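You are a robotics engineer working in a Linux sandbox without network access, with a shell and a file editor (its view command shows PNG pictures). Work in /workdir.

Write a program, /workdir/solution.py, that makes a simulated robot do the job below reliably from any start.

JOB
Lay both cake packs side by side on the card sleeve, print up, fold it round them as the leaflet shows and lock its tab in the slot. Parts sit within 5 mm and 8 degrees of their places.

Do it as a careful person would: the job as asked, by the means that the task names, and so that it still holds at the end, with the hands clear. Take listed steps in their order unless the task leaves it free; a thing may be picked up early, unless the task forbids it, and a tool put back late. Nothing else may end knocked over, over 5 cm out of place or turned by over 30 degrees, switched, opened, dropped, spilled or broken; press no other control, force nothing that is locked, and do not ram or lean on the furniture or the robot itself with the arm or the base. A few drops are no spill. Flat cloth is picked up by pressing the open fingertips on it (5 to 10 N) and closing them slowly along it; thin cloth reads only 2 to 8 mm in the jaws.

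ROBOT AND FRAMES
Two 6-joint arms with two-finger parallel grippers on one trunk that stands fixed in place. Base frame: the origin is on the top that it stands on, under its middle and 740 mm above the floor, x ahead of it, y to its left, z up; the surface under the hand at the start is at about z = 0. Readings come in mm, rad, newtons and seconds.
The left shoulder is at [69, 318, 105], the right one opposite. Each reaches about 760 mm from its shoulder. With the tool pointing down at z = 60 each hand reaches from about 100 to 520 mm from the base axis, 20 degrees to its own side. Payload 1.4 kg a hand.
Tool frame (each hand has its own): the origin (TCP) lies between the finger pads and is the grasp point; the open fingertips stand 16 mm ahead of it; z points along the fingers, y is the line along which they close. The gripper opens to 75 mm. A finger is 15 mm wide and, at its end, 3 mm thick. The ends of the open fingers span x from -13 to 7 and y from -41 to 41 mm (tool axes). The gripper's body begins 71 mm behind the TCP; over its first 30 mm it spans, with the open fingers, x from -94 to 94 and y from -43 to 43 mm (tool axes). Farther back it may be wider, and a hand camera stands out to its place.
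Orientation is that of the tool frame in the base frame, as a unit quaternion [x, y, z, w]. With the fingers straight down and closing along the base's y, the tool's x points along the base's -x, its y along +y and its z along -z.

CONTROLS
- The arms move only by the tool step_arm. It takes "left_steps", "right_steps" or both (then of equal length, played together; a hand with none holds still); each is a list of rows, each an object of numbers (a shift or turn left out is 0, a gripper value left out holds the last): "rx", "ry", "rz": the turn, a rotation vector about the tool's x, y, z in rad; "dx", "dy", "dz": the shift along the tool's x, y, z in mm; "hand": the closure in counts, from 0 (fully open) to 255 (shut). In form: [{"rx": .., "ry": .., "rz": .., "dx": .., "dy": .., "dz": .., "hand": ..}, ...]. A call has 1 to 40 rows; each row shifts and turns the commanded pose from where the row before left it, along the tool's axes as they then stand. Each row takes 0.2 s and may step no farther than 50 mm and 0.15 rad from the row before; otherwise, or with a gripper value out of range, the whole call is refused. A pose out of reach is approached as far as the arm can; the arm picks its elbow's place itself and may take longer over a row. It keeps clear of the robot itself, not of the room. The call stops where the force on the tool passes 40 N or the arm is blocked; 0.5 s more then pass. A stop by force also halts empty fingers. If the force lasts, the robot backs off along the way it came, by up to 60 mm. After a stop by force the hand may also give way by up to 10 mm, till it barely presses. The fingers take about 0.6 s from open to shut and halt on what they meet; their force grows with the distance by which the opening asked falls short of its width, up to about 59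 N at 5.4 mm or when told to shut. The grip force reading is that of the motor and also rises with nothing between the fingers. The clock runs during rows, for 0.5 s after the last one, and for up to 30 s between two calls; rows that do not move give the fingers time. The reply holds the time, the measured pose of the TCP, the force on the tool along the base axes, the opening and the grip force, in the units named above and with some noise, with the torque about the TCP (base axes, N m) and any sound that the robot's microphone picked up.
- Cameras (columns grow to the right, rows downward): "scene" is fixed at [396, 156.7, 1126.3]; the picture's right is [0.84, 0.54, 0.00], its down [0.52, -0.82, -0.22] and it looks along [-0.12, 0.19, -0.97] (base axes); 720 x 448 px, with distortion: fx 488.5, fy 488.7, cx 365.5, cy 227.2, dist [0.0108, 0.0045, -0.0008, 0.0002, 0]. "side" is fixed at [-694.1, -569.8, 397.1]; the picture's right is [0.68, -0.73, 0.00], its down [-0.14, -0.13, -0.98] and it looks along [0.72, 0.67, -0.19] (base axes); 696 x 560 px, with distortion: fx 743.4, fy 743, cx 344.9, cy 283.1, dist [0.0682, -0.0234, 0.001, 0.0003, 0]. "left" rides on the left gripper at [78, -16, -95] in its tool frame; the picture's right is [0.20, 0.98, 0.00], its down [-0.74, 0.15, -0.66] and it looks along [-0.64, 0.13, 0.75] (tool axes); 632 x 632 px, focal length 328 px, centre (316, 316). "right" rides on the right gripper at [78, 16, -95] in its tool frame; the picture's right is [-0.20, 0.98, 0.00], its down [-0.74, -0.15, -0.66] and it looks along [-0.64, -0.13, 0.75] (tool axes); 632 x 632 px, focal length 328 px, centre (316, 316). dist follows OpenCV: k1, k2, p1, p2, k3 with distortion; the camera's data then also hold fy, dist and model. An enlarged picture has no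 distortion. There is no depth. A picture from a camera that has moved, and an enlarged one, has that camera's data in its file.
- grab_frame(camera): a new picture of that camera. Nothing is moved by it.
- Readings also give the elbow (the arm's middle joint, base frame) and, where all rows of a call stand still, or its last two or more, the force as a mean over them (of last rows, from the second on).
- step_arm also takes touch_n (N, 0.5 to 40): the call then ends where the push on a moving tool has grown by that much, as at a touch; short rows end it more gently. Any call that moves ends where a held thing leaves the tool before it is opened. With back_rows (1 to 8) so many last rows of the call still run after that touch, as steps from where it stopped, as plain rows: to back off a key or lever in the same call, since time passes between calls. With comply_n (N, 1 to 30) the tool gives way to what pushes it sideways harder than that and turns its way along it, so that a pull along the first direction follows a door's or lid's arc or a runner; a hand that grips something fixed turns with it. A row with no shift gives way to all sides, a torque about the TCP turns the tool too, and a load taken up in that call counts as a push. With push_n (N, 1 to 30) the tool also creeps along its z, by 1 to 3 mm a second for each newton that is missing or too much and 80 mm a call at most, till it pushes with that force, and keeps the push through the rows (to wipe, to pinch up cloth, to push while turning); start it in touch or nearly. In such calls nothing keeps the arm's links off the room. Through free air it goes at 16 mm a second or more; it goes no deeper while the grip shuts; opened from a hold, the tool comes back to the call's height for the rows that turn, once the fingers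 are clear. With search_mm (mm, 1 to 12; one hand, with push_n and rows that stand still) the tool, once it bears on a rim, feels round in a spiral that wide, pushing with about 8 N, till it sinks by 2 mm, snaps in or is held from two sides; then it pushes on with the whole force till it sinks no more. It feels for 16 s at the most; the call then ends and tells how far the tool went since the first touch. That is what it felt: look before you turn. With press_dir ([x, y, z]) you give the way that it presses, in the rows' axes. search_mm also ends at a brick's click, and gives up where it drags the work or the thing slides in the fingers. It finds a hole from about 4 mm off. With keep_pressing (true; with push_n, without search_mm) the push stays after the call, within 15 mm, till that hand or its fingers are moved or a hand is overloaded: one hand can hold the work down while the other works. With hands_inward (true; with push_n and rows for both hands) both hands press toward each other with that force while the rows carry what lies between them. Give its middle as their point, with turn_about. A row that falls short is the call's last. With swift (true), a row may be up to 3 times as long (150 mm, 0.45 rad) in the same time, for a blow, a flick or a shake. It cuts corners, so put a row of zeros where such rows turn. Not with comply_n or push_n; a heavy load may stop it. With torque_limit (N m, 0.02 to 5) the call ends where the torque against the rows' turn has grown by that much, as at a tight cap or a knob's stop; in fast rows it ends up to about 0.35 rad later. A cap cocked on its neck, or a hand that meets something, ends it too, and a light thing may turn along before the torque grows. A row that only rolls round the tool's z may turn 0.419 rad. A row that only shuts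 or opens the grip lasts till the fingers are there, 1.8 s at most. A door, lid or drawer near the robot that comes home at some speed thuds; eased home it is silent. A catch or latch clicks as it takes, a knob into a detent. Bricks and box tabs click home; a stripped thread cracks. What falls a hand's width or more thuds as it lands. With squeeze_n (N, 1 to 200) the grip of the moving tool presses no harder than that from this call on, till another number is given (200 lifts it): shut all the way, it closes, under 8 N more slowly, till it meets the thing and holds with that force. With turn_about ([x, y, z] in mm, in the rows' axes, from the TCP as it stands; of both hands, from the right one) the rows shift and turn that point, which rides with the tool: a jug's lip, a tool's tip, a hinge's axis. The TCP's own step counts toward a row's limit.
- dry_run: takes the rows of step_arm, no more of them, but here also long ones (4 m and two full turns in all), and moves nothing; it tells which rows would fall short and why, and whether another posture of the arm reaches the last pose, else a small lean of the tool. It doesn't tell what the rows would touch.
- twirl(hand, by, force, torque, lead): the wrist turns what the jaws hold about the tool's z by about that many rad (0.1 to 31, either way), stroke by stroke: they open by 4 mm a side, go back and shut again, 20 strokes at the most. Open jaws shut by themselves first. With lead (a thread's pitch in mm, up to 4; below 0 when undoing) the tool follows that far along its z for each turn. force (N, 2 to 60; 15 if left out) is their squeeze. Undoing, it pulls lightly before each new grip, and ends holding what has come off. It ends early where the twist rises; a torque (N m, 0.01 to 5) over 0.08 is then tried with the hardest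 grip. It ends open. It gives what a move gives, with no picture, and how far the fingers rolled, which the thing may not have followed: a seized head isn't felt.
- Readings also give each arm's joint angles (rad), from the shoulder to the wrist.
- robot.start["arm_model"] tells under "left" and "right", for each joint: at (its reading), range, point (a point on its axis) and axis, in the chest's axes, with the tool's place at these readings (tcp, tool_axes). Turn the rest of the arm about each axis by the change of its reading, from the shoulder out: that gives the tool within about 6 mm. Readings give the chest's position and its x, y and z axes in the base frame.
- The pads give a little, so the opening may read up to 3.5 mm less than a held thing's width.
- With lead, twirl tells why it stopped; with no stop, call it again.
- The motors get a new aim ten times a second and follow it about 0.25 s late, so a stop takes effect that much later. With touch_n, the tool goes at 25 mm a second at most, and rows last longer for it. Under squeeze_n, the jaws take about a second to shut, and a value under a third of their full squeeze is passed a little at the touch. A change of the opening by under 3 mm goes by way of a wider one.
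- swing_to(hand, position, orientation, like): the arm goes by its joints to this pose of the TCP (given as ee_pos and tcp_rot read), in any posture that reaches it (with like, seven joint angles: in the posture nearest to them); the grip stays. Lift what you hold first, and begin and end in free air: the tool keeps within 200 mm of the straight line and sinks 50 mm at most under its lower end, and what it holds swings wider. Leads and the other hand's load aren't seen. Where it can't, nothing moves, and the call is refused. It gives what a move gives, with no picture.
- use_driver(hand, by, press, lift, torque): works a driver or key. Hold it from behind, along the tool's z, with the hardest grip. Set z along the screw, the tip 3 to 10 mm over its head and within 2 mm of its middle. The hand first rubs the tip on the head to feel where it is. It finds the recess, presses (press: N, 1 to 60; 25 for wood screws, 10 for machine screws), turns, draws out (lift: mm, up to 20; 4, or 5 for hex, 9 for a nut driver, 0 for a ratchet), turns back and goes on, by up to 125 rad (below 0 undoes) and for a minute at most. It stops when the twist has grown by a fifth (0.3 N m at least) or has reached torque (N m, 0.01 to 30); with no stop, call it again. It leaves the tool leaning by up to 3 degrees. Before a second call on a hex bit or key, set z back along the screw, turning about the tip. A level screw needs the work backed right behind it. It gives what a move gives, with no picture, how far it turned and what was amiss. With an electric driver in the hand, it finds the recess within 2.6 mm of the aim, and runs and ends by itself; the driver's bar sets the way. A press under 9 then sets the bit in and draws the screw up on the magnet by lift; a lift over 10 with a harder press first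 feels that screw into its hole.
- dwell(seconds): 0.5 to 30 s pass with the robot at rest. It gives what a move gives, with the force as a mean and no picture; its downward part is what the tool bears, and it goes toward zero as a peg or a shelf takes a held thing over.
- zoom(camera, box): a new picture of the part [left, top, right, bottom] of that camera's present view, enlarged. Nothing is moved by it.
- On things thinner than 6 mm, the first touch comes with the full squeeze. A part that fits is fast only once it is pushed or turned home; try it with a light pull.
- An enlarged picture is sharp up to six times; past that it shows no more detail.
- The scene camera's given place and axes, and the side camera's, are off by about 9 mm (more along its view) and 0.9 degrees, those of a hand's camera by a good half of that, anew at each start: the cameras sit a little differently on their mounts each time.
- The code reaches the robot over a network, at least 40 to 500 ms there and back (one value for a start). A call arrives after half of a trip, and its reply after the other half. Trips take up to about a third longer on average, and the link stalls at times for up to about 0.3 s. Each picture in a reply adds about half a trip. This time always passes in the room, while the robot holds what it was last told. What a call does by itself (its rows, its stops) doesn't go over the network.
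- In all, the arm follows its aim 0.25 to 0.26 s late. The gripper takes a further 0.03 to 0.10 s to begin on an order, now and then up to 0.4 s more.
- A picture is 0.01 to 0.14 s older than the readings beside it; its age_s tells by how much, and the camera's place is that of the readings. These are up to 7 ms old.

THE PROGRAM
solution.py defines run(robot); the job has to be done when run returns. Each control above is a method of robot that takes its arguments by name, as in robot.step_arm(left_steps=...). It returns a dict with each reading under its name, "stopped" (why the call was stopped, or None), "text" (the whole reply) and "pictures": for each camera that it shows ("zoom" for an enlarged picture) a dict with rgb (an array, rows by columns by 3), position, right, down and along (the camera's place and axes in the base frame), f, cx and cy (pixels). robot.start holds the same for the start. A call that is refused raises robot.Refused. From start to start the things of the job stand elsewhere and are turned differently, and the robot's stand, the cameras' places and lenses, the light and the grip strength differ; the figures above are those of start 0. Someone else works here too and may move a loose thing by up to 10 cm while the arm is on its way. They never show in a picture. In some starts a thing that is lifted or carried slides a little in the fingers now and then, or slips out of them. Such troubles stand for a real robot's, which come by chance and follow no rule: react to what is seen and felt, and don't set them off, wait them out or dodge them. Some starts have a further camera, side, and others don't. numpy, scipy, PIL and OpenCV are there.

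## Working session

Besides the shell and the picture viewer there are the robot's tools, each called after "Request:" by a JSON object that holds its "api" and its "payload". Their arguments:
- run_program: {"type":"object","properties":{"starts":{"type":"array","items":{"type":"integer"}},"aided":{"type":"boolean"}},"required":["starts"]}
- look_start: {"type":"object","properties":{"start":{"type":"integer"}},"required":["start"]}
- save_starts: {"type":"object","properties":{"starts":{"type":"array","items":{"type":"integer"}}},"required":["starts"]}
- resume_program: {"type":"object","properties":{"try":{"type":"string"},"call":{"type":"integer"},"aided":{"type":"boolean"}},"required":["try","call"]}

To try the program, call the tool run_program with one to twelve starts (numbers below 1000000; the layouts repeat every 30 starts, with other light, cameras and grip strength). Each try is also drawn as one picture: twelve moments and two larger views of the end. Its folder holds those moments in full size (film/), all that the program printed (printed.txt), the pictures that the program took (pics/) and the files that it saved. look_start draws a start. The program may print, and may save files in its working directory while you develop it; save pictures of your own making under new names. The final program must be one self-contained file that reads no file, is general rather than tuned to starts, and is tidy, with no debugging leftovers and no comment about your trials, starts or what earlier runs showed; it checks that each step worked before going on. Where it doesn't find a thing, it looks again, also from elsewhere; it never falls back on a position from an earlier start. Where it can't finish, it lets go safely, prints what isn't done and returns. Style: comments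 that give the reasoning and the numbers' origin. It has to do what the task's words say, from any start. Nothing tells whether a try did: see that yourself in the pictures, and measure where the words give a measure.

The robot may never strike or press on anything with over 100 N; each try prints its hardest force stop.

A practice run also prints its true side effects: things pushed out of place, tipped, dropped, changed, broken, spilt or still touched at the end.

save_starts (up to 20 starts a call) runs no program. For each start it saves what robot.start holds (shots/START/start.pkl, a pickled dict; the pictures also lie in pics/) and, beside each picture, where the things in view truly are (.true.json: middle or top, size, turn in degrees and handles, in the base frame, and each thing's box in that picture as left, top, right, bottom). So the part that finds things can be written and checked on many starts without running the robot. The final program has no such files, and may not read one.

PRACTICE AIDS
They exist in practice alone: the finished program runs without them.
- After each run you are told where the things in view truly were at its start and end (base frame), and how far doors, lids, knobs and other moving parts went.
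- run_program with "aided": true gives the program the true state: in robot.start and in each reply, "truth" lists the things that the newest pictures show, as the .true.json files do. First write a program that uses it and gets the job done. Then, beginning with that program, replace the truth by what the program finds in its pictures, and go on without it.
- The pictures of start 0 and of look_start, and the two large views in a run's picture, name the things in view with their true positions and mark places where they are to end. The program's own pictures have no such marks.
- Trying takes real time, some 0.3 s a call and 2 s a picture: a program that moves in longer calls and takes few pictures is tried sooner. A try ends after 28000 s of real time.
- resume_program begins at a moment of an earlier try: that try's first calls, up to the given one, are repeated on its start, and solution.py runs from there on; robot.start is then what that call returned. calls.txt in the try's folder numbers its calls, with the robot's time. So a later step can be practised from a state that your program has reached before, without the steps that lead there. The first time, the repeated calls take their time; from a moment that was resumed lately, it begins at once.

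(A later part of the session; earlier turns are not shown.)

```bash
cd /workdir; cat src/d_plans.py
```

```text
# ---------------------------------------------------------------------------- hand poses

def hand_at(x, z, lean=90.0, tilt=0.0, camera=1, y=0.0, finger=0.0):
    """The tool's pose in a thing's frame, with the fingers closing in its x-z plane.

    The point between the fingertips, or the one `finger` mm beside it, is at (x, y, z).
    lean is the angle from the x axis up to the fingers; tilt then tips the hand toward the
    side (+y or -y) that its camera is on. Both are in degrees.
    """
    return (shift(x, y, z) @ turn(Y, rad(90.0 - lean)) @ shift(-finger)
            @ turn(Z, camera * np.pi / 2) @ turn(X, np.pi) @ turn(Y, -rad(tilt)) @ shift(z=-TIP))


def on_panel(folds, panel, along, off=0.0):
    """x, z and slope of a point on a panel, `along` from its hinge and `off` its outer face."""
    T = panel_frames(rad(np.array(folds, float)))[panel] @ shift(along - PANELS[panel] / 2, 0, -off)
    return T[X, 3], T[Z, 3], float(sum(folds[:panel]))


# Tilted by 45 degrees, the wide side of the gripper points up: the hand can then pinch the tab
# wall just above the table and swing it over the packs.
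PINCH_LEAN, PINCH_DEPTH = 42.0, 24.0
# A hinge springs back to about half of its sharpest crease. So the tab wall's hinge is first
# bent far past square; then the side wall is stood up and the top begun.
CREASING = [(5, 5, 70), (6, 6, 100), (6, 6, 141), (10, 10, 100), (30, 25, 75), (50, 35, 60),
            (60, 40, 55), (70, 45, 45), (78, 50, 35), (85, 55, 25), (65, 45, 50), (42, 30, 62)]
CURLED_FOLDS = rad([40.0, 26.0, 66.0])
LOCK_TILT = 30.0
# Side wall and top as the fingertip pushes them over, and the hand's lean.
PUSHING_OVER = [(40, 26, 50), (54, 40, 60), (66, 53, 70), (74, 67, 75), (80, 80, 80), (84, 88, 85)]
INSPECTING = (-20, 62, 102, 12)     # x, z, lean and tilt from which both packs and the lip show
GRIP_HEIGHT, HOVER = 25.0, 56.0     # of the fingertips, to hold a pack and to pass over one


def pinch_tilt(camera, side):
    """The camera sits off the middle; where that puts it lower, it allows less tilt."""
    return 45.0 if camera == side else 38.0


def fold_poses(camera, side):
    """The poses that bound the hand's way through the fold."""
    tilt = pinch_tilt(camera, side)
    poses = [hand_at(x, z, PINCH_LEAN, tilt, camera) for x, z in ((267, 21), (228, 13))]
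    poses += [hand_at(*on_panel(folds, 3, PINCH_DEPTH), tilt, camera) for folds in CREASING]
    poses += [hand_at(*on_panel((side, top, 0), 2, 68)[:2], lean, LOCK_TILT, camera)
              for side, top, lean in PUSHING_OVER[::2]]
    poses += [hand_at(90, 190, 120, tilt, camera), hand_at(150, 105, 50, 40, camera),
              hand_at(-25, 35, 120, LOCK_TILT, camera), hand_at(-60, 110, 110, LOCK_TILT, camera),
              hand_at(7, 30, 90, 10, camera), hand_at(7, 75, 90, 10, camera),
              hand_at(*INSPECTING, camera)]
    return np.array(poses)


def grips():
    """Ways to hold a pack, as tool poses in its frame, and how awkward each one is."""
    camera, tilt, lean = grid([-1, 1], [-15, 0, 12, 25, 38], [90, 78, 102, 68, 112]).T
    # A leaning hand has one fingertip higher, which must still get below the pack's top.
    height = GRIP_HEIGHT - 0.25 * np.abs(lean - 90)
    awkward = np.abs(tilt - 8) / 60 + np.abs(lean - 90) / 8
    return turn(Z, np.pi / 2) @ hand_at(0, height, lean, tilt, camera), awkward


def presses(places, yaws, tilts):
    """Ways to press both fingertips on the flat sleeve's middle line, the handiest first."""
    # A tilt of 10 degrees puts the wrist right above them, so that the push doesn't bend it.
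    tilt, x, yaw = grid(tilts, places, yaws).T
    return shift(x) @ turn(Z, rad(yaw)) @ hand_at(0, CARD, 90, tilt)


# Opened so far, they stay on the 80 mm card at any yaw, and between the slot and the tab wall.
PRESS_WIDTH = 62.0
PRESSES = presses([95, 60, 130, 30, 165, 0], range(0, 360, 30), [10, 24, -6, 38])


# -------------------------------------------------------------------------------- planning

# Balls (x, y, z, radius) that cover the links, in their frames, as the pictures show them.
ARM_BALLS = [[[0, 0, z, 38] for z in (150, 210)] + [[0, 0, 264, 58]],
             [[x, 0, 58, 40] for x in (60, 120, 180)] + [[245, 0, 60, 46]],
             [[74, 0, z, 40] for z in (5, 60)]]
FINGER_BALLS = [[0, 1.5, 14, 2], [-17, 3.5, -1, 3.5], [3, 3.5, -1, 3.5], [-44, 6, -30, 6],
                [0, 8, -25, 8], [-84, 8, -48, 8], [-4, 14, -54, 14], [-44, 14, -58, 14],
                [-80, 14, -62, 14]]
PACK_BALLS = grid([-52, -18, 18, 52], [-17, 17], [8, 32], [10])
TABLE_BOX = shift(z=-500), np.array([2000, 2000, 500 + CARD])


class Room:
    """What the arm has to keep clear of. Postures are given as the joints read them."""

    def __init__(self, belief, leaflet, table, idle):
        self.side, self.leaflet, self.table = belief.side, leaflet, table
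        self.base = arm_base(self.side)
        self.offsets, self.moved = belief.errors(belief.middle, belief.x)
        # The robot works from the nearest edge; a wall may stand behind any other one.
        self.walled = np.argsort(table.inside(self.base))[1:]
        # Two balls of 110 mm cover the forearm's end and the hand of the arm that stays idle.
        _, _, wrist, tool = links(idle, -self.side)
        self.idle = wrist[:3, 3], placed(tool, [[0, 0, -70]])[0]
        self.wariness = 5.0     # mm added to what the robot's own guard is known to keep free

    def frames(self, q):
        return [self.moved @ T for T in links(q + self.offsets, self.side)]

    def joints_for(self, tool):
        return joints_for(inv(self.moved) @ tool, self.side) - self.offsets

    def hand_balls(self, width):
        body = [[-44, 0, -135, 34], [-44, 0, -100, 34], [84, -18 * self.side, -100, 20],
                [35, -8 * self.side, -112, 12], *grid([-80, -5], [-31, 31], [-68], [12])]
        return np.array(body + [[x, s * (width / 2 + y), z, r]
                                for s in (-1, 0, 1) for x, y, z, r in FINGER_BALLS])

    def balls(self, q, width, load=None):
        """Middles and radii of balls round the arm, and round a pack held at `load`."""
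        parts = [np.array(part, float) for part in ARM_BALLS] + [self.hand_balls(width)]
        if load is not None:
            parts[-1] = np.r_[parts[-1], np.c_[placed(load, PACK_BALLS[:, :3]), PACK_BALLS[:, 3]]]
        middles = [placed(T, part[:, :3]) for T, part in zip(self.frames(q), parts)]
        return np.concatenate(middles, -2), np.concatenate(parts)[:, 3]

    def allowance(self, q, width):
        """The room (mm) that a commanded posture has before the robot refuses it."""
        balls = self.hand_balls(width)
        P = placed(links(np.nan_to_num(q), self.side)[-1], balls[:, :3])
        # Its guard keeps the hand off the arm's base plate and column, and off the mast's foot.
        # These sizes are a fit, good to about 8 mm, to what dry_run answers.
        gaps = np.min([box_distance(P - [*self.base, 0], [0, 60, 33]) - 47,
                       box_distance(P - [*self.base, 0], [0, 0, 112]) - 62,
                       box_distance(P, [0, 0, 40]) - 51], 0)
        return np.minimum((gaps - balls[:, 3]).min(-1) - self.wariness, 400 * (slack(q) - 0.04))

    def clearance(self, q, width, boxes=(), load=None):
        """The room left (mm) beyond the safety margins, also round boxes (pose, half sizes)."""
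        P, radius = self.balls(np.nan_to_num(q), width, load)
        gaps = [leaflet_distance(P, self.leaflet) - 18,
                self.table.inside(P)[..., self.walled].min(-1),
                norm(P[..., :2], axis=-1) - np.where(P[..., Z] < 70, 60, 45)]
        gaps += [norm(P - middle, axis=-1) - 110 for middle in self.idle]
        gaps += [box_distance(placed(inv(T), P), half) - 8 for T, half in boxes]
        return np.minimum((np.min(gaps, 0) - radius).min(-1), self.allowance(q, width))

    def pressing_room(self, tool, force, boxes=()):
        """The room of the hand while it pushes, for which its command lies well beyond it."""
        q = self.joints_for(tool)
        room = self.clearance(q, PRESS_WIDTH, boxes)
        q, force, live = q[room > -10], np.broadcast_to(force, room.shape + (3,))[room > -10], room > -10
        room[live] = np.minimum(room[live], self.allowance(q + bearing(q, self.side, force), PRESS_WIDTH))
        return room

    def room_for(self, tool, width, boxes=(), load=None):
        return self.clearance(self.joints_for(tool), width, boxes, load)

    def route(self, start, goal, margin, width, boxes, load=None):
        """A smooth path of the joints that keeps `margin` mm of room, less near its ends."""
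        def curves(bends, t):
            t = t[:, None]
            return ((1 - t) * start + t * goal
                    + 3 * t * (1 - t) * ((1 - t) * bends[:, None, :6] + t * bends[:, None, 6:]))

        def rating(bends, count):
            q = curves(bends, np.linspace(0, 1, count))
            tips = placed(links(q, self.side)[-1], [[0, 0, TIP], [0, 0, -120]])
            steps = norm(np.diff(tips, axis=1, prepend=tips[:, :1]), axis=-1).max(-1)
            gone, room = np.cumsum(steps, -1), self.clearance(q, width, boxes, load)
            ends, away = np.array([room[:, :1], room[:, -1:]]), np.array([gone, gone[:, -1:] - gone])
            wanted = (ends + 0.25 * away + np.clip(-ends, 0, 0.5 * away)).min(0).clip(max=margin)
            short = np.maximum(wanted - room, 0)
            # A pack is carried low, so that it comes to no harm if it slips out.
            height = 0 if load is None else 6 * tips[:, :, 0, Z].mean(-1)
            return (short.max(-1), (np.minimum(wanted, 0) - room).max(-1),
                    gone[:, -1] + height + 15 * short.max(-1) + 30 * short.mean(-1))

        count = int(np.clip(np.abs(goal - start).max() / 0.07, 12, 36))
        bends = np.zeros(12)
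        if load is not None or rating(bends[None], 3 * count)[0] > 1:
            # A thin card can slip between the postures that are tried; then more are tried.
            for spread, count in (0.3, count), (0.6, 2 * count), (0.4, 3 * count):
                bends = search(lambda bends: -rating(bends, count)[2], bends, spread, 30, 48)[0]
                if rating(bends[None], 120)[1] < 4:
                    break
            else:
                raise Setback('the arm finds no free way')
        # It starts and ends gently, in rows of at most 30 mm and 0.1 rad.
        q = curves(bends[None], np.linspace(0, 1, 50))[0]
        length = norm(np.diff(links(q, self.side)[-1][:, :3, 3], axis=0), axis=-1).sum()
        rows = int(1.5 * max(length / 30, np.abs(np.diff(q, axis=0)).sum(0).max() / 0.1)) + 3
        return curves(bends[None], 0.5 - 0.5 * np.cos(np.linspace(0, np.pi, rows + 1)[1:]))[0]

    def lying_room(self, spots, outline, supported):
        """The room left round a flat thing's outline, and inside the table's edges."""
        P = on_table(placed(flat(spots), on_table(outline))[..., :2])
        inside = self.table.inside(P)
        return np.min([leaflet_distance(P, self.leaflet).min(-1) - 18,
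                       inside[..., self.walled].min((-1, -2)),
                       inside[..., supported, :].min((-1, -2)) - 12], 0)

    def robot_room(self, spots, outline):
        """The room left between a flat thing and the arm's base plate and the mast's foot."""
        P = placed(flat(spots), on_table(outline))[..., :2]
        return np.minimum(box_distance(P - self.base, [36, 100]), norm(P, axis=-1) - 45).min(-1)

    def folding_room(self, sleeves):
        """The room that the whole fold has with the sleeve at these spots, and the camera's side."""
        T = flat(sleeves)
        camera = np.sign(placed(inv(T), [[*self.base, 0]])[:, 0, Y])
        # The packs and the card beside them need the table; the flat tail may overhang.
        loaded = grid([-65, 65], [-60, 60])
        outline = np.r_[loaded, grid([150, 255], [-40, 40])]
        room = np.minimum(self.lying_room(sleeves, outline, slice(0, 6)),
                          self.robot_room(sleeves, outline))
        for left, right in zip(fold_poses(1, self.side), fold_poses(-1, self.side)):
            live = room > -10
            tool = T[live] @ np.where(camera[live, None, None] > 0, left, right)
            room[live] = np.minimum(room[live], self.room_for(tool, 40))
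        return room, camera


SLEEVE_OUTLINE = grid(np.linspace(*SLEEVE_ENDS, 12), [-CARD_WIDTH / 2, CARD_WIDTH / 2])
SLEEVE_MIDDLE = np.mean(SLEEVE_ENDS)
PACK_OUTLINE = grid(np.linspace(-60, 60, 5), [-25, 25])
AMPLE = 40.0    # mm of room for the fold; more is of no use


def sleeve_to_pack(sleeves, packs):
    """The gap between the flat sleeve and a pack; the two arrays of spots broadcast."""
    P = placed(shift(-SLEEVE_MIDDLE) @ inv(flat(sleeves)) @ flat(packs), on_table(PACK_OUTLINE))
    return box_distance(P[..., :2], [np.ptp(SLEEVE_ENDS) / 2, CARD_WIDTH / 2]).min(-1)


class Slides:
    """The ways that the flat sleeve can be slid over the table, on a lattice of its spots."""
    STEP, TURNS = 24, 24

    def __init__(self, room):
        self.room = room
        steps = np.arange(-22, 23)
        cells = grid(steps, steps, range(self.TURNS))
        middles = np.c_[room.base + cells[:, :2] * self.STEP, cells[:, 2] * 2 * np.pi / self.TURNS]
        spots = spot_of(flat(middles) @ shift(-SLEEVE_MIDDLE))
        free = self.lying_room(spots)
        keep = np.flatnonzero(free > -25)
        pressed = np.zeros(len(keep), bool)
        for press in presses([95, 0, 165], range(0, 360, 90), [10, 30]):
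            pressed[~pressed] = room.pressing_room(flat(spots[keep[~pressed]]) @ press, 7 * DOWN) > 4
        keep = keep[pressed]
        self.spots, cells = spots[keep], cells[keep].astype(int)
        # Tight places are dear rather than forbidden, as the sleeve may start in one.
        self.toll = (1 + np.maximum(15 - free[keep], 0) ** 2 / 50
                     + 2 * (room.robot_room(self.spots, SLEEVE_OUTLINE) < 0))
        self.folding = room.folding_room(self.spots)[0]
        number = {tuple(cell): i for i, cell in enumerate(cells.tolist())}
        pairs = [(i, number.get((x + a, y + b, (t + c) % self.TURNS)))
                 for a, b, c in grid(*[(-1, 0, 1)] * 3).astype(int).tolist()[:13]
                 for (x, y, t), i in number.items()]
        self.first, self.second = np.array([pair for pair in pairs if pair[1] is not None]).T
        self.length = self.apart(self.spots[self.first], self.spots[self.second])

    def lying_room(self, spots):
        # The card lies steady as long as its middle third is on the table.
        outline = np.r_[[[20, 0], [170, 0]], SLEEVE_OUTLINE]
        return self.room.lying_room(spots, outline, slice(0, 2))

    @staticmethod
    def apart(a, b):
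        ends = [[x, 0, 0] for x in SLEEVE_ENDS]
        return np.sqrt(((placed(flat(a), ends) - placed(flat(b), ends)) ** 2).sum(-1).mean(-1))

    @staticmethod
    def cramp(room, gap):
        """How many mm of sliding it is worth to avoid a spot with this room and gap to the packs."""
        return (1.2 * np.maximum(AMPLE - room, 0) ** 2 + 20 * np.maximum(15 - room, 0) ** 2
                + 20 * np.maximum(25 - gap, 0))

    def best(self, sleeve, packs):
        """The cost and the spots of the best slide past these packs to a good folding spot."""
        gap = np.min([sleeve_to_pack(self.spots, pack) for pack in packs]
                     + [np.full(len(self.spots), 99)], 0)
        toll = self.toll + np.maximum(20 - gap, 0) ** 2 / 25
        open_ = np.minimum(gap[self.first], gap[self.second]) > 0
        weights = self.length * (toll[self.first] + toll[self.second]) / 2
        ways = coo_matrix((weights[open_], (self.first[open_], self.second[open_])), (len(gap),) * 2)
        start = np.argmin(self.apart(self.spots, sleeve) + 2 * toll + 99 * (gap <= 0))
        cost, before = dijkstra(ways, directed=False, indices=start, return_predecessors=True)
        cost += self.cramp(self.folding, gap)
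        cost[self.folding < 0] = np.inf
        path = [cost.argmin()]
        while before[path[-1]] >= 0:
            path.append(before[path[-1]])
        return cost.min(), np.r_[[sleeve], self.spots[path[::-1]]]

    def roomiest(self, spot, packs):
        """The best spot for folding between this point of the lattice and its neighbours."""
        def score(spots):
            gap = np.min([sleeve_to_pack(spots, pack) for pack in packs], 0)
            # A slide ends some degrees off its aim, so the room has to last to both sides.
            near = flat(spots) @ shift(SLEEVE_MIDDLE) @ turn(Z, rad([[-4], [0], [4]])) @ shift(-SLEEVE_MIDDLE)
            room = self.room.folding_room(spot_of(near).reshape(-1, 3))[0].reshape(3, -1)
            return -self.cramp(room.clip(-5), gap).mean(0) - 2 * self.apart(spots, spot)
        return search(score, spot, [8, 8, 0.08], 12, 32)[0]

    def parking(self, pack, other, path):
        """A handy spot for a pack, off the sleeve's path and clear of the other pack."""
        room = self.room
        radius, angle, skew = grid(np.arange(190, 480, 16), rad(np.arange(-180, 180, 4)),
                                   rad([-45, 0, 45, 90])).T
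        spots = np.c_[room.base + radius[:, None] * np.c_[np.cos(angle), np.sin(angle)], angle + skew]
        free = np.minimum(room.lying_room(spots, PACK_OUTLINE * 1.15, slice(None)),
                          room.robot_room(spots, PACK_OUTLINE) - 10)
        spots, free = spots[free > 0], free[free > 0]
        beside = placed(inv(flat(other)) @ flat(spots), on_table(PACK_OUTLINE))[..., :2]
        tools, awkward = grips()
        reach = np.max([np.minimum(room.room_for(flat(spots) @ tool, OPEN),
                                   room.room_for(shift(z=HOVER - GRIP_HEIGHT) @ flat(spots) @ tool, OPEN))
                        for tool in tools[awkward < 0.3]], 0)
        free = np.min([free + 15, reach, box_distance(beside, PACK[:2] / 2).min(-1) - 25,
                       sleeve_to_pack(path[:, None], spots).min(0) - 22], 0)
        merit = np.minimum(free, 25) - norm(spots[:, :2] - pack[:2], axis=-1) / 40
        merit[free < 0] = -np.inf
        return spots[merit.argmax()] if np.isfinite(merit.max()) else None

    def plan(self, sleeve, packs):
        """The sleeve's path, and the packs (number, spot) that have to make way first."""
        plans = []
        for away in ([], [0], [1], [0, 1], [1, 0]):
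            cost, path = self.best(sleeve, [packs[i] for i in (0, 1) if i not in away])
            # Setting a pack aside is about as much trouble as 400 mm of sliding.
            plans.append((cost + 400 * len(away), away, path))
        for cost, away, path in sorted(plans, key=lambda plan: plan[0]):
            spots = list(packs)
            for i in away:
                if np.isfinite(cost) and spots[1 - i] is not None:
                    spots[i] = self.parking(packs[i], spots[1 - i], path)
            if np.isfinite(cost) and all(spot is not None for spot in spots):
                return np.r_[path[:-1], [self.roomiest(path[-1], spots)]], [(i, spots[i]) for i in away]
        raise Setback('there is no way to bring the sleeve to a place with room for folding')
```

```bash
cd /workdir; cat src/e_motion.py src/f_cell.py
```

```text
# ---------------------------------------------------------------------------- moving the arm

def pose_read(reply, name):
    T = shift(*reply[name + '_ee_pos'])
    T[:3, :3] = Rotation.from_quat(reply[name + '_tcp_rot']).as_matrix()
    return T


ARM_NAMES = {1: 'left', -1: 'right'}


class Arm:
    """Drives one arm so that its joints come to read what is asked for.

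    Friction leaves each joint short of its command, and weight pulls it down. Both are
    learnt from the moves through free air and added to the commands.
    """

    def __init__(self, robot, side, weight_torques):
        self.robot, self.side, self.name = robot, side, ARM_NAMES[side]
        self.weight_torques = weight_torques
        self.clicked = False
        self.take(robot.start)
        self.aim = links(self.q, side)[-1]          # the commanded pose that rows start from
        self.goal, self.heading, self.trim = self.q, np.zeros(6), np.zeros(6)
        # The sums of a ridge regression for each joint, on heading, weight and a constant.
        self.squares, self.products = np.array([np.diag([0.2, 1.0, 0.5])] * 6), np.zeros((6, 3))

    def take(self, reply):
        self.q = joints_for(pose_read(reply, self.name), self.side)
        self.width = reply[self.name + '_grip_width']
        self.clicked |= 'click' in reply['text']

    def causes(self):
        return np.stack([self.heading, self.weight_torques(self.goal), np.ones(6)], -1)

    def lead(self):
        """How far the command has to be ahead of the goal."""
        return (np.linalg.solve(self.squares, self.products[..., None])[..., 0] * self.causes()).sum(-1)

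    def learn(self):
        causes, lag = self.causes(), joints_for(self.aim, self.side) - self.q
        if np.abs(lag).max() < 0.1:
            self.squares = self.squares + causes[:, :, None] * causes[:, None]
            self.products = self.products + causes * lag[:, None]

    def head_for(self, q, change, least, force=(0, 0, 0)):
        """The rows that take the command on to this goal."""
        self.heading = np.where(np.abs(change) > least, np.sign(change), self.heading)
        self.goal, rows = q, []
        command = links(q + self.lead() + self.trim + bearing(q, self.side, force), self.side)[-1]
        for T in straight(self.aim, command, 45, 0.14):
            step = vector_of(inv(self.aim) @ T).tolist()
            rows.append(dict(zip(('dx', 'dy', 'dz', 'rx', 'ry', 'rz'), step)))
            self.aim = T
        return rows

    def send(self, rows, **options):
        for first in range(0, len(rows), 40):
            reply = self.robot.step_arm(**{self.name + '_steps': rows[first:first + 40]}, **options)
            self.take(reply)
            short = [line for line in reply['text'].splitlines() if 'out of reach' in line]
            if reply['stopped'] or short:
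                # Either ends the call, and the robot's command then lies where the hand has got to.
                self.aim, self.goal, self.trim = links(self.q, self.side)[-1], self.q, np.zeros(6)
                raise Setback(reply['stopped'] or short[0])

    @staticmethod
    def closure(width):
        return int(np.clip(round(255 * (1 - width / OPEN)), 0, 255))

    def follow(self, path, width=None, force=(0, 0, 0), **options):
        """Go through these postures, one to a row, with this opening and pushing so hard."""
        if not (slack(path) > -0.05).all():
            raise Setback('the hand cannot reach that far')
        rows = [row for q, push in zip(path, np.broadcast_to(force, (len(path), 3)))
                for row in self.head_for(q, q - self.goal, 4e-4, push)]
        if width is not None:
            rows[0]['hand'] = self.closure(width)
        self.send(rows, **options)

    def grip(self, width, squeeze=200):
        self.send([{'hand': self.closure(width)}, {}], squeeze_n=squeeze)

    def miss(self):
        """How far (mm) the fingertips are from their goal."""
        tips = placed(links(np.array([self.q, self.goal]), self.side)[-1], FINGERTIPS)
        return norm(tips[0] - tips[1], axis=-1).max()

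    def settle(self, within=1.2):
        """Trim the command till the hand is there. Only for a hand that touches nothing."""
        for _ in range(3):
            if self.miss() < within:
                break
            if self.miss() > 25:
                raise Setback('the hand is held back')
            error = self.goal - self.q
            self.trim = self.trim + 0.9 * error
            self.send(self.head_for(self.goal, error, 3e-3))


# ---------------------------------------------------------------------- looking and moving

SLEEVE, PACKS = 0, (1, 2)
NAMES = 'the sleeve', 'a pack', 'a pack'


def between(waypoints, steps):
    """Rows that lead through the waypoints, no column changing by more than its step."""
    waypoints = np.array(waypoints, float)
    return np.concatenate([np.linspace(a, b, int(np.max(np.abs(b - a) / steps)) + 2)[1:]
                           for a, b in zip(waypoints, waypoints[1:])])


class Cell:
    """The robot with what it knows: how it looks at things and gets from place to place."""

    def __init__(self, robot):
        self.robot = robot
        scene = self.scene_picture(robot.start['pictures']['scene'])
        self.leaflet, share = find_leaflet(scene, scene.given)
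        if share < 0.3:
            raise Setback('the leaflet is not to be seen')
        # The arm on whose side most of the green and yellow lies does the job.
        cells = on_table(grid(np.arange(-400, 700, 6), np.arange(-800, 800, 6)))
        coloured = scene.mask.any(0) & ~leaflet_blot(scene, scene.given, self.leaflet)
        cells = cells[scene.at(coloured, scene.pixels(scene.given, cells))]
        if not len(cells):
            raise Setback('nothing lies on the table')
        self.standing = np.median(cells[:, :2], 0)
        side = 1 if self.standing[Y] > 0 else -1
        self.idle = joints_for(pose_read(robot.start, ARM_NAMES[-side]), -side)
        azimuth = np.arctan2(*(self.standing - arm_base(side))[::-1])
        self.belief = Belief(side, np.array([-side * azimuth, 0.5, 1.7, 0.8, np.pi / 2, 0]))
        self.arm = Arm(robot, side, self.belief.weight_torques)
        self.lens = Picture(robot.start['pictures'][self.arm.name])
        self.mount = inv(pose_read(robot.start, self.arm.name)) @ self.lens.given
        self.scenes, self.lost, self.margin = [scene], {SLEEVE, *PACKS}, 40
        self.guesses = []       # the hinge angles that the card may have, till it is seen again
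        self.measure_room()

    @staticmethod
    def scene_picture(data):
        picture = Picture(data)
        picture.mount, picture.joints = None, None
        return picture.sort_colours(picture.given, on_table(grid(range(-200, 300, 12), range(-300, 300, 12))))

    def measure_room(self):
        """Find leaflet and table anew, with the scene camera's pose as it is now known."""
        camera = self.belief.camera(self.scenes[0])
        self.leaflet = max((find_leaflet(picture, camera, self.leaflet) for picture in self.scenes[:3]),
                           key=lambda found: found[1])[0]
        table = Table(self.scenes[:3], camera, self.leaflet, [self.standing])
        self.room = Room(self.belief, self.leaflet, table, self.idle)

    # ---- moving

    def tool(self):
        return self.belief.tool(self.arm.q)

    def boxes(self, things):
        boxes = zip(self.belief.boxes(self.arm.q), BOX_HALF, BOX_THING)
        return [(T, half) for T, half, thing in boxes if thing in things]

    def obstacles(self):
        maybe = [box for folds in self.guesses
                 for box in zip(self.belief.things()[SLEEVE] @ panel_frames(folds)[2:], BOX_HALF[2:])]
        return [TABLE_BOX] + maybe + self.boxes({SLEEVE, *PACKS} - self.lost - {self.belief.held})

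    def load(self):
        return self.belief.things()[self.belief.held] if self.belief.held else None

    def travel(self, q, width=None):
        """Go round all obstacles to this posture, and take up this opening on the way."""
        arm = self.arm
        path = self.room.route(arm.goal, q, self.margin, arm.width if width is None else width,
                               self.obstacles(), self.load())
        self.belief.leave(norm(q - arm.goal))
        arm.trim = np.zeros(6)
        arm.follow(path, width)
        arm.learn()
        if arm.miss() > 40:
            raise Setback('the hand did not get there')

    def travel_to(self, tool, width=None):
        q = self.belief.readings_for(tool)
        if not slack(q) > 0:
            raise Setback('the hand cannot reach that far')
        self.travel(q, width)

    def glide(self, tools, width=None, **options):
        start = self.arm.goal
        self.arm.follow(self.belief.readings_for(np.asarray(tools)), width, **options)
        self.belief.leave(norm(self.arm.goal - start))

    def go(self, tool, step=12.0, width=None, **options):
        """Go straight to this pose."""
        self.glide(straight(self.belief.tool(self.arm.goal), tool, step, 0.008 * step), width, **options)

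    def rise(self, mm, step=12.0, width=None):
        self.go(shift(z=mm) @ self.belief.tool(self.arm.goal), step, width)

    def press(self, tool, newtons):
        """Bear down on what lies at about this pose. Returns the pose at which the hand rests."""
        self.go(shift(z=5) @ tool)
        self.arm.settle(1.5)
        self.glide(shift(z=[2, 0, 0, 0]) @ tool, force=np.outer([0, 0, 0.5, 1], DOWN * newtons))
        # Asking for the pose that it has come to relaxes the wrist, so both fingers bear alike.
        self.glide([self.tool()], force=DOWN * newtons)
        return self.tool()

    # ---- looking

    def hand_picture(self):
        reply = self.robot.grab_frame(camera=self.arm.name)
        self.arm.clicked |= 'click' in reply['text']
        picture = Picture(reply['pictures'][self.arm.name])
        picture.mount = self.mount
        picture.joints = joints_for(picture.given @ inv(self.mount), self.arm.side)
        camera = self.belief.camera(picture)
        cells = camera[:2, 3] + grid(range(-400, 400, 12), range(-400, 400, 12))
        picture.sort_colours(camera, on_table(cells[self.room.table.inside(cells).min(-1) > 20]))
        mount = self.mount @ pose(self.belief.x[Belief.AT['mount']])
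        picture.blind = (leaflet_blot(picture, camera, self.leaflet)
                         | gripper_blot(picture, mount, self.arm.width))
        return picture

    def glance(self, things=(SLEEVE, *PACKS)):
        """Look from where the hand is. Returns the things that showed well."""
        picture = self.hand_picture()
        if self.arm.width > OPEN - 1:
            self.belief.see_fingertips(picture)
        things = [thing for thing in things if thing not in self.lost]
        if self.guesses:
            self.belief.choose_folds(picture, things, self.guesses)
        shown, self.doubted = self.belief.see(picture, things)
        if SLEEVE in shown:
            self.guesses = []
        return shown

    def viewpoint(self, points, unlike=()):
        """A nearby posture from which the hand's camera sees these points, other than `unlike`."""
        room, lens, middle = self.room, self.lens, points.mean(0)
        lens.light = lens.rgb[..., 0]
        hidden = gripper_blot(lens, self.mount, OPEN)
        boxes = self.obstacles()

        def score(q):
            camera = room.frames(q)[-1] @ self.mount
            uv = lens.pixels(camera, points)
            ray = camera[:, :3, 3] - middle
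            distance = norm(ray, axis=-1)
            sight = middle + ray[:, None] * np.array([[0.25], [0.5], [0.75]])
            merit = (16 * (lens.shows(uv, 25) & ~lens.at(hidden, uv)).mean(-1)
                     + 2 * (ray * -camera[:, :3, Z]).sum(-1) / distance
                     + 5 * np.minimum(ray[:, Z] / distance, 0.75) - distance / 120
                     - 5 * (leaflet_distance(sight, self.leaflet).min(-1) < 30)
                     - 0.7 * norm(q - self.arm.goal, axis=-1)
                     - np.maximum(max(self.margin + 5, 28) - room.clearance(q, OPEN, boxes), 0) / 3)
            for before in unlike:
                merit += 2.5 * np.minimum(norm((q - before)[:, 3:], axis=-1), 1.2)
            return merit
        return search(score, self.arm.goal, 0.5, 60, 80)[0]

    def outline(self, things):
        return np.concatenate([placed(T, CORNERS * half) for T, half in self.boxes(things)])

    def look(self, things):
        """Measure these things with the hand's camera; those that don't show are searched for."""
        tried, wanted = [], set(things)
        for _ in range(5):
            self.find()
            self.travel(self.viewpoint(self.outline(wanted), tried), OPEN)
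            tried.append(self.arm.goal)
            wanted -= self.glance()
            if not wanted:
                return
            if len(tried) > 1:
                self.lost |= wanted & self.doubted
        raise Setback(f'{NAMES[min(wanted)]} cannot be made out')

    def step_aside(self, points):
        """Lift the arm out of the scene camera's view of these points."""
        scene, boxes = self.scenes[0], self.obstacles()
        spots = scene.pixels(scene.given, points)

        def score(q):
            P = self.room.balls(q, OPEN)[0]
            apart = norm(scene.pixels(scene.given, P[:, :15, None]) - spots, axis=-1).min(1)
            return (np.minimum(apart, 70).mean(-1) / 8 - 0.5 * norm(q - self.arm.goal, axis=-1)
                    - np.maximum(130 - P[..., Z].min(-1), 0) / 10
                    - np.maximum(self.margin + 25 - self.room.clearance(q, OPEN, boxes), 0) / 2)
        self.travel(search(score, self.arm.goal, 0.6, 30, 64)[0], OPEN)

    def pick_out(self, picture, camera):
        """Search a picture for the lost things. Returns hints at those still lost."""
        ignored = softened(leaflet_blot(picture, camera, self.leaflet)) > 0.05
        hints = []
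        for thing in sorted(self.lost):
            if thing == SLEEVE and self.guesses:
                continue
            if thing == SLEEVE:
                middle, share = find_oblong(picture, camera, GREEN, [np.ptp(SLEEVE_ENDS), CARD_WIDTH, CARD], ignored)
                ends = spot_of(flat(middle) @ turn(Z, np.array([0, np.pi])) @ shift(-SLEEVE_MIDDLE))
                slots = [slot_showing(picture, camera, end) for end in ends]
                spot, found = ends[np.argmax(slots)], share > 0.6 and abs(slots[0] - slots[1]) > 0.05
            else:
                for other in set(PACKS) - self.lost:
                    ignored = ignored | (softened(picture.blot(camera, self.outline([other]))) > 0.1)
                spot, share = find_oblong(picture, camera, YELLOW, PACK, ignored)
                found = share > 0.55
            if found:
                self.lost.remove(thing)
                self.belief.put(thing, flat(spot), [25, 25, 0, 0, 0, 0.12])
                self.belief.see(picture, [thing])
            elif share > 0.1:
                hints.append(spot)
        if self.lost == {SLEEVE} and self.guesses:
            # A creased sleeve is no plain oblong, but it lies under the packs.
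            first, second = self.belief.spots()[1:]
            under = flat(np.r_[(first + second)[:2] / 2, first[2]]) @ turn(Z, rad([-90, 90]))
            ways = under @ shift(-PACK_PLACES.mean())
            tails = picture.pixels(camera, placed(ways, grid([75, 100, 125], [-20, 20], [20, 70])))
            self.belief.put(SLEEVE, ways[picture.at(picture.mask[GREEN], tails).mean(-1).argmax()],
                            [6, 6, 0, 0, 0, 0.06])
            self.lost.clear()
        return hints

    def find(self):
        """Find the lost things: with the scene camera and the arm aside, or with the hand's."""
        hiding, tried, hints = [], [], []
        for attempt in range(8):
            if not self.lost:
                return
            if attempt % 2 and hints:
                round_it = placed(flat(hints[0]), on_table(grid([-150, 50, 250], [-80, 80])))
                self.travel(self.viewpoint(round_it, tried), OPEN)
                tried.append(self.arm.goal)
                picture = self.hand_picture()
            else:
                hiding.append(self.room.balls(self.arm.q, OPEN)[0][:15])
                self.step_aside(np.concatenate(hiding + [on_table(np.tile(self.standing, (15, 1)))]))
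                picture = self.scene_picture(self.robot.grab_frame(camera='scene')['pictures']['scene'])
                picture.joints = self.arm.q
                picture.blind = leaflet_blot(picture, self.belief.camera(picture), self.leaflet)
                self.scenes.append(picture)
                if len(self.scenes) == 2:
                    self.measure_room()
            hints = self.pick_out(picture, self.belief.camera(picture)) or hints
        raise Setback(f'{NAMES[min(self.lost)]} is not to be found')

    def survey(self):
        """Find everything, and calibrate the arm on views with the wrist in different postures."""
        self.find()
        tried = []
        for things in ((SLEEVE, *PACKS), (SLEEVE,), PACKS, (SLEEVE,)):
            self.travel(self.viewpoint(self.outline(things), tried), OPEN)
            tried.append(self.arm.goal)
            self.glance()
        self.belief.pin_world()
        self.measure_room()
        self.margin = 14
```

```bash
cd /workdir; cat src/g_job.py
```

```text
# ------------------------------------------------------------------------------------ the job

GAP = 7.0       # left between the packs at first, for the finger that sets the second one down
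LOCKED_FOLDS, SPRUNG_FOLDS = rad([86.0, 94.0, 86.0]), rad([55.0, 55.0, 72.0])
RESTING_FOLDS = [CURLED_FOLDS, FLAT_FOLDS, rad([3, 3, 66]), rad([22, 15, 66]), SPRUNG_FOLDS, LOCKED_FOLDS]


class Job(Cell):
    """The steps of the job. Each looks at how things stand, so it can be begun again."""

    creased = False

    def sleeve(self):
        return self.belief.things()[SLEEVE]

    def camera_side(self):
        """The hand works from the side of the sleeve that its arm is on."""
        return np.sign(placed(inv(self.sleeve()), [[*self.room.base, 0]])[0, Y])

    def hand_at(self, x, z, lean, tilt, finger=0.0):
        return self.sleeve() @ hand_at(x, z, lean, tilt, self.camera_side(), finger=finger)

    def on_sleeve(self, pack):
        """A pack's x and y in the sleeve's frame, and its angle from lying crosswise."""
        x, y, yaw = spot_of(inv(self.sleeve()) @ self.belief.things()[pack])
        return np.array([x, y, wrapped(yaw - np.pi / 2, np.pi)])

    def disturb(self, mm, degrees):
        """Allow for the sleeve having moved so much, and the packs on it by a third of that."""
        for thing, share in (SLEEVE, 1), (PACKS[0], 1 / 3), (PACKS[1], 1 / 3):
            self.belief.loosen(thing, share * mm, share * degrees)

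    # ---- sliding the sleeve

    def bring_sleeve(self):
        """Slide the flat sleeve to a place where the hand has room for the whole fold."""
        for strokes in range(36):
            sleeve, *packs = self.belief.spots()
            path, aside = self.slides.plan(sleeve, packs)
            here, there = self.room.folding_room(path[[0, -1]])[0]
            gap = max(sleeve_to_pack(sleeve, pack) for pack in packs)
            if gap > 22 and here > max(min(there - 5 - strokes, 24), 0):
                return
            if aside:
                self.carry(PACKS[aside[0][0]], inv(self.sleeve()) @ flat(aside[0][1]))
            else:
                self.stroke(path)
        raise Setback('the sleeve does not get to a place with room for folding')

    def stroke(self, path):
        """Slide the sleeve some way along this path under the two open fingertips."""
        middles = spot_of(flat(path) @ shift(SLEEVE_MIDDLE))
        middles[:, 2] = np.unwrap(middles[:, 2])
        middles = np.r_[middles[:1], between(middles, [5, 5, 0.035])]
        for _ in range(25):
            middles[1:-1] = (middles[:-2] + middles[1:-1] + middles[2:]) / 3
        # The card slips under the fingers, most in turns, so it is looked at every 16 cm or 35 degrees.
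        spots = spot_of(flat(middles) @ shift(-SLEEVE_MIDDLE))
        gone = np.r_[0, np.cumsum(Slides.apart(spots[1:], spots[:-1]))]
        spots = spots[(gone < 160) & (np.cumsum(np.abs(np.diff(middles[:, 2], prepend=middles[0, 2]))) < 0.62)]
        moves = inv(flat(spots[0])) @ flat(spots)
        tools = flat(spots)[:, None] @ PRESSES
        # The card's friction on the table, about 0.4 of the push, would tip the soft wrist.
        ways = np.gradient(placed(tools, FINGERTIPS), axis=0)
        pushes = DOWN + 0.4 * (ways / (norm(ways, axis=-1, keepdims=True) + 0.01)).mean(-2)
        # The harder push turns the card better; the lighter one needs less room.
        newtons = np.array([12, 7])
        room = np.stack([self.room.pressing_room(tools, n * pushes, self.boxes(PACKS)) for n in newtons], 1)
        room[0] = np.min([room[0], [self.room.pressing_room(tools[0], n * DOWN) for n in newtons],
                          2 * [self.room.room_for(shift(z=30) @ tools[0], PRESS_WIDTH)]], 0)
        room = np.minimum.accumulate(room)
        merit = ((np.minimum(room, 15) + 15 * (room > -3)).clip(0).sum(0)
                 * np.linspace(1, 0.7, len(PRESSES)) * [[1], [0.8]])
        hard, way = np.unravel_index(merit.argmax(), merit.shape)
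        press, done = PRESSES[way], room[:, hard, way] > -3
        if done.sum() < 2:
            raise Setback('the fingers cannot get at the sleeve')
        before = self.belief.spots()[SLEEVE]
        self.travel_to(shift(z=30) @ self.sleeve() @ press, PRESS_WIDTH)
        self.glance()
        if SLEEVE in self.doubted:
            raise Setback('the sleeve is not where it was')
        if Slides.apart(before, self.belief.spots()[SLEEVE]) > 12:
            return
        start = self.sleeve()
        pressed = self.press(start @ press, newtons[hard])
        try:
            self.glide(start @ moves[done] @ inv(start) @ pressed, force=newtons[hard] * pushes[done, way])
        finally:
            self.belief.put(SLEEVE, flat(spot_of(self.tool() @ inv(pressed) @ start)))
            slid = vector_of(inv(start) @ self.sleeve())
            self.belief.loosen(SLEEVE, 5 + 0.1 * norm(slid[:2]) + 20 * abs(slid[5]), 3 + 12 * abs(slid[5]))
        self.debug(('stroke', spot_of(moves[done][-1]), spot_of(inv(start) @ self.sleeve()), newtons[hard], way))
        self.draw_back()
        self.look([SLEEVE])

    # ---- laying the packs

    def choose_grip(self, pack, place):
        """A grip and opening that fit where the pack is and is to go, and the place for it."""
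        tools, awkward = grips()
        T, raised = self.belief.things()[pack], shift(z=HOVER - GRIP_HEIGHT)
        places = place @ turn(Z, np.array([0, np.pi]))
        q = self.room.joints_for(T @ tools)
        there = self.room.joints_for((self.sleeve() @ places)[:, None] @ tools)
        room = np.minimum(self.room.clearance(q, OPEN), self.room.clearance(there, 60))
        for pose_of_pack in T, (self.sleeve() @ places)[:, None]:
            room = np.minimum(room, self.room.room_for(raised @ pose_of_pack @ tools, OPEN))
        merit = np.minimum(room, 30) - 20 * awkward - 2 * np.nan_to_num(norm(there - q, axis=-1))
        # A leaning grip tips the pack a little: good enough to park it, not to lay it in place.
        merit[(room < -4) | (place[Z, 3] > CARD / 2) & (awkward > 1)] = -np.inf
        widths = np.array([OPEN, 64, 56])
        beside = np.array([self.room.clearance(q, width, self.boxes(set(PACKS) - {pack}))
                           for width in widths])
        merit = merit + (2 * np.minimum(beside, 0) + widths[:, None] / 4)[:, None]
        width, way, grip = np.unravel_index(merit.argmax(), merit.shape)
        if not np.isfinite(merit.max()):
            return None
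        return tools[grip], widths[width], places[way]

    def pick_up(self, pack, place):
        """Grip a pack and lift it. Returns its place, turned the way that suits the grip."""
        for _ in range(4):
            choice, before = self.choose_grip(pack, place), self.belief.spots()[pack]
            if choice is None:
                return None
            grip, width, turned = choice
            self.travel_to(shift(z=HOVER - GRIP_HEIGHT) @ self.belief.things()[pack] @ grip, width)
            # The last look comes this late, because someone may have moved it meanwhile.
            if pack not in self.glance():
                self.rise(40)
                self.look([pack])
            if norm((self.belief.spots()[pack] - before) * [1, 1, 60]) < 8:
                break
        T = self.belief.things()[pack]
        self.go(shift(z=HOVER - GRIP_HEIGHT - 6) @ T @ grip)
        self.arm.settle(1.2 if width < OPEN else 3)
        self.go(T @ grip, 8)
        self.belief.loosen(pack, 2, 2)
        if self.tool()[Z, 3] > (T @ grip)[Z, 3] + 9:
            raise Setback('the fingers came down on something')
        self.arm.settle(2.5)
        self.arm.grip(0, squeeze=15)
        if not self.holds_pack():
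            self.belief.loosen(pack, 20, 10)
            raise Setback('the fingers did not get the pack')
        # The pads centre it and line it up; along them it stays as it lay.
        held = vector_of(inv(grip) @ inv(T) @ self.tool()) * [1, 0, 1, 0, 1, 0]
        self.belief.put(pack, inv(grip @ pose(held)), [5, 0.5, 3, 0.02, 0.07, 0.02])
        self.belief.held = pack
        self.rise(24, 8)
        return turned

    def holds_pack(self):
        # The pads give, so a pack reads up to 3.5 mm less than its width; held askew it reads more.
        return PACK[Y] - 4.5 < self.arm.width < PACK[Y] + 10

    def check_hold(self):
        if not self.holds_pack():
            raise Setback('the pack slipped out of the fingers')

    def release(self, height, width, spread=2.0):
        """Open the hand and rise. The pack is then below it, to within about `spread` mm."""
        pack, T = self.belief.held, self.tool() @ self.load()
        self.belief.held = None
        self.belief.put(pack, shift(z=height) @ flat(spot_of(T)), [spread, spread, 0, 0, 0, spread / 50])
        self.arm.grip(width)
        self.rise(HOVER - GRIP_HEIGHT, 6)

    def carry(self, pack, place, aside=0.0):
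        """Move a pack to this pose in the sleeve's frame, coming in from `aside` along its x."""
        turned = self.pick_up(pack, place)
        if turned is None:
            sleeve, *packs = self.belief.spots()
            spot = self.slides.parking(packs[pack - 1], packs[2 - pack], sleeve[None])
            if spot is None or place[Z, 3] < CARD / 2:
                raise Setback('a pack is out of reach')
            return self.carry(pack, inv(self.sleeve()) @ flat(spot))

        def over(height, x=0.0):
            return self.sleeve() @ shift(x, 0, height) @ turned @ inv(self.load())

        self.check_hold()
        self.travel_to(over(22, aside))
        self.check_hold()
        self.glance()
        self.go(over(22))
        self.arm.settle()
        self.go(over(5), 6)
        self.arm.settle(0.9)
        self.check_hold()
        self.go(over(-2), 3)
        self.release(place[Z, 3], PACK[Y] + (4 if aside else 12))
        self.belief.loosen(SLEEVE, 1, 0.5)
        if pack not in self.glance():
            self.look([pack])

    def lies_at(self, pack, x, play=2.5):
        return (np.abs(self.on_sleeve(pack) - [x, 0, 0]) < [play, 2.5, rad(4)]).all()

    def lay_packs(self):
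        """Lay the packs crosswise on the base panel, the one next to the hinges first."""
        places = PACK_PLACES + [GAP / 2, -GAP / 2]
        for _ in range(8):
            first, second = sorted(PACKS, key=lambda pack: norm(self.on_sleeve(pack)[:2] - [36, 0]))
            if self.lies_at(first, places[0] - 1.5, 4) and self.lies_at(second, places[1] + 1.5, 4):
                return
            if self.lies_at(first, places[0]):
                x = self.on_sleeve(first)[X] - PACK[Y] - GAP
                self.carry(second, shift(x, 0, CARD) @ turn(Z, np.pi / 2), aside=-15)
            else:
                self.carry(first, shift(places[0], 0, CARD) @ turn(Z, np.pi / 2))
        raise Setback('the packs do not come to lie in their places')

    def pack_places(self):
        return sorted((self.on_sleeve(pack)[X] for pack in PACKS), reverse=True)

    def inspect(self):
        """Measure the packs against the sleeve's lip, which most other views hide."""
        self.travel_to(self.hand_at(*INSPECTING), OPEN)
        if len(self.glance()) < 3:
            raise Setback('packs and sleeve cannot be made out')

    def snug_packs(self):
        """Draw the packs together and off the slot. The folded walls do the last mm or two."""
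        for _ in range(3):
            near, far = self.pack_places()
            if near - far < PACK[Y] + 3 or far > PACK_PLACES[1] - 1:
                break
            # One fingertip bears on each pack, and closing the hand slides both inward.
            tool = self.hand_at((near + far) / 2, CARD + PACK[Z], 90, 10)
            self.travel_to(shift(z=16) @ tool, OPEN)
            self.press(tool, 5)
            self.arm.grip(OPEN - (near - far - PACK[Y]) - 2)
            self.rise(20, 6)
            self.belief.loosen(SLEEVE, 2, 1)
            for pack in PACKS:
                self.belief.loosen(pack, 2.5, 1)
            self.inspect()

    # ---- folding

    def see_folds(self, guesses):
        """Measure the hinges, which are likely to be near one of these guesses."""
        self.belief.bend(guesses[0], 8)
        self.guesses = list(guesses)
        self.look([SLEEVE, *PACKS])

    def curled(self):
        """Whether the top stands steep enough to be pushed over, with its tab wall bent."""
        side, top, tab = np.degrees(self.belief.folds())
        return side + top > 48 and tab > 52

    def locked(self):
        return np.abs(self.belief.folds() - LOCKED_FOLDS).max() < rad(12)

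    def crease(self):
        """Pinch the tab wall and bend the hinges so far that the card stays curled."""
        if self.curled():
            return
        folds = np.degrees(self.belief.folds())
        tilt = pinch_tilt(self.camera_side(), self.arm.side)
        lean = max(folds.sum(), PINCH_LEAN)

        def astride(along):
            # Opened by 26 mm, with the lower fingertip no nearer to the table than 3 mm.
            x, z, _ = on_panel(folds, 3, along)
            return self.hand_at(x, max(z, 3 + 13 * np.cos(rad(lean))), lean, tilt)

        self.travel_to(shift(z=25) @ astride(62), 26)
        self.creased = True
        self.go(astride(62))
        # The hand's errors are other ones in this slanting posture, so it looks once more.
        self.glance([SLEEVE])
        self.debug(('astride', 62))
        folds = np.degrees(self.belief.folds())
        self.go(astride(45), 6)
        self.arm.settle()
        self.go(astride(18), 8)
        self.debug(('astride', 18))
        folds[2] += lean - folds.sum()
        self.go(self.hand_at(*on_panel(folds, 3, PINCH_DEPTH), tilt), 3, width=0, squeeze_n=200)
        self.arm.grip(0)
        # Card reads 1.1 to 1.4 mm in the jaws, and nothing reads 0.
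        pinched = 0.5 < self.arm.width < 4
        self.debug(('pinched', 0))
        for goal in CREASING:
            if not 0.5 < self.arm.width < 4:
                break
            self.glide([self.hand_at(*on_panel(row, 3, PINCH_DEPTH), tilt)
                        for row in between([folds, goal], [2.5, 3, 6])])
            folds = np.array(goal, float)
        self.belief.bend(rad(folds), 8)
        self.debug(('creased', 0))
        self.arm.grip(30 if pinched else 20)
        self.go(self.hand_at(*on_panel(folds, 3, 75), tilt), 8)
        self.disturb(9, 4)
        self.see_folds(RESTING_FOLDS[:4])
        if not self.curled():
            raise Setback('the card does not stay curled')

    def tips_at(self, top, outer):
        """The pose and opening with one fingertip at `top` and one at `outer` (x, z)."""
        across = np.subtract(top, outer)
        lean = 90 + np.degrees(np.arctan2(across[1], across[0]))
        return self.hand_at(*np.add(top, outer) / 2, lean, LOCK_TILT), norm(across)

    def move_tips(self, top, outer):
        tool, width = self.tips_at(top, outer)
        self.go(tool, 5, width if abs(width - self.arm.width) > 1 else None)

    def see_tab(self):
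        """Where (x, z) the end of the tab is now."""
        self.disturb(2, 1)
        self.belief.bend(self.belief.folds().copy(), 4)
        if SLEEVE not in self.glance():
            raise Setback('the tab cannot be made out')
        return (panel_frames(self.belief.folds())[3] @ shift(PANELS[3] / 2 + TAB))[[X, Z], 3]

    def tuck_in(self):
        """Lower the tab into the slot by sight. Returns whether it clicked."""
        # The arm can't make small sideways moves, but the opening can: each mm of closing
        # brings the tab 1.2 mm inward. It sinks 1.5 mm for each mm that the hand does.
        aim, width, self.arm.clicked = SLOT, self.arm.width, False
        for _ in range(16):
            x, z = self.see_tab()
            self.debug(('tab', x, z, aim))
            if self.arm.clicked:
                break
            if z < 7.5 and abs(aim - x) < 0.8:
                hover = self.belief.tool(self.arm.goal)
                self.glide(shift(z=np.array([-0.4, -0.7, -0.7]) * z) @ hover,
                           force=np.outer([0, 0.5, 1], 3 * DOWN))
                if self.arm.clicked:
                    break
                aim -= np.clip(self.see_tab()[0] - SLOT, -1.5, 1.5)
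                self.debug(('missed', aim))
                self.go(shift(z=1.5) @ hover, 3)
            elif z < CARD + 0.7:
                self.rise(2.5)
            else:
                width = np.clip(width - np.clip((aim - x) / 1.2, -5, 5), 30, 62)
                self.rise(min(6 - z, 0) / 1.5, 4, width)
        return self.arm.clicked

    def lock(self):
        """Push the curled card over the packs and steer the tab into the slot."""
        if self.locked():
            return
        self.crease()
        side, top = np.degrees(self.belief.folds()[:2])
        stages = [(side, top, np.interp(side + top, [48, 66, 160], [38, 50, 80]))]
        stages += [stage for stage in PUSHING_OVER if stage[0] + stage[1] > side + top + 10]
        self.travel_to(self.hand_at(*on_panel((side, top, 0), 2, 68, 28)[:2], stages[0][2], 36), 0)
        self.disturb(2, 1)
        self.belief.bend(SPRUNG_FOLDS, 8)
        self.glide([self.hand_at(*on_panel((side, top, 0), 2, 68, 3)[:2], lean, LOCK_TILT)
                    for side, top, lean in between([stages[0]] + stages, [2.5, 3, 3])])
        # One fingertip holds the top down, but still 12 mm above the packs so that the tab
        # clears the lip. The other opens, comes down outside the tab wall and bends it square.
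        top = np.array([-5.0, 58.0])
        self.go(self.hand_at(*top, 88, LOCK_TILT), 5)
        self.arm.settle(2)
        self.glide([self.hand_at(*top, 88, LOCK_TILT, width / 2) for width in (20, 40, 58)], 58)
        for outer in (-60, 47), (-55, 40), (-51, 37), (-48, 36):
            self.move_tips(top, outer)
        self.belief.bend(rad([82, 89, 86]), 5)
        clicked = self.tuck_in()
        self.go(self.hand_at(top[X], 52, 110, LOCK_TILT, 32), 6, width=64)
        self.go(self.hand_at(-28, 120, 110, LOCK_TILT, 32))
        self.see_folds([LOCKED_FOLDS, SPRUNG_FOLDS][::1 if clicked else -1])
        if not self.locked():
            raise Setback('the tab did not lock')

    def retire(self):
        self.step_aside(self.outline(PACKS))

    def debug(self, tag):
        pass

    # ---- setbacks

    def draw_back(self):
        """Take the fingers 45 mm off the work: along themselves, or else where there is room."""
        tool = self.belief.tool(self.arm.goal)
        outward = np.r_[tool[:2, 3] - self.room.base, 0] / norm(tool[:2, 3] - self.room.base)
        ways = np.array([-tool[:3, Z] + DOWN / -2, -DOWN, outward - DOWN, -outward - DOWN])
        ways = ways / norm(ways, axis=-1, keepdims=True) * np.arange(0, 50, 9)[:, None, None]
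        tools = shift(*np.moveaxis(ways, -1, 0)) @ tool
        room = self.room.clearance(self.belief.readings_for(tools), self.arm.width)
        free = np.logical_and.accumulate(room > np.minimum(room[0], 0) - 3)
        way = free.sum(0).argmax()
        self.glide(tools[free[:, way], way])

    def let_go(self):
        """Set down what is held, and take the fingers off the work, as far as that goes."""
        if self.belief.held and self.holds_pack():
            with suppress(Setback):
                self.rise(-(self.tool() @ self.load())[Z, 3], 5)
        with suppress(Setback):
            if not self.belief.held:
                self.arm.grip(min(self.arm.width + 8, OPEN))
            elif self.holds_pack():
                self.release(CARD / 2, PACK[Y] + 12, 4)
            else:
                self.release(CARD / 2, OPEN, 15)
        if self.tool()[Z, 3] < (200 if self.creased else 80):
            with suppress(Setback):
                self.draw_back()

    def persist(self, step):
        """Do a step; after a setback let go, look at everything anew and try again."""
        for attempt in range(10):
            try:
                if attempt:
                    self.let_go()
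                    self.disturb(9, 4)
                    if self.creased:
                        self.guesses = [self.belief.folds().copy()] + RESTING_FOLDS
                    self.look([SLEEVE, *PACKS])
                return step(self)
            except (Setback, self.robot.Refused) as setback:
                print('Setback:', setback)
                if "robot's body" in str(setback):
                    self.room.wariness += 3
        raise Setback('it kept going wrong')

    def prepare(self):
        self.survey()
        self.slides = Slides(self.room)


def run(robot):
    steps = {'finding the things': Job.prepare, 'making room for the fold': Job.bring_sleeve,
             'laying the packs on the sleeve': Job.lay_packs,
             'drawing the packs together': Job.snug_packs, 'folding and locking': Job.lock,
             'taking the hand away': Job.retire}
    job, left = None, list(steps)
    try:
        job = Job(robot)
        for name, step in steps.items():
            job.persist(step)
            left.remove(name)
    except Setback as setback:
        print(f"Giving up, as {setback}. Not done: {', '.join(left)}.")
        if job:
            job.let_go()
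    else:
        print('Both packs are in the sleeve, and its tab is locked.')
```

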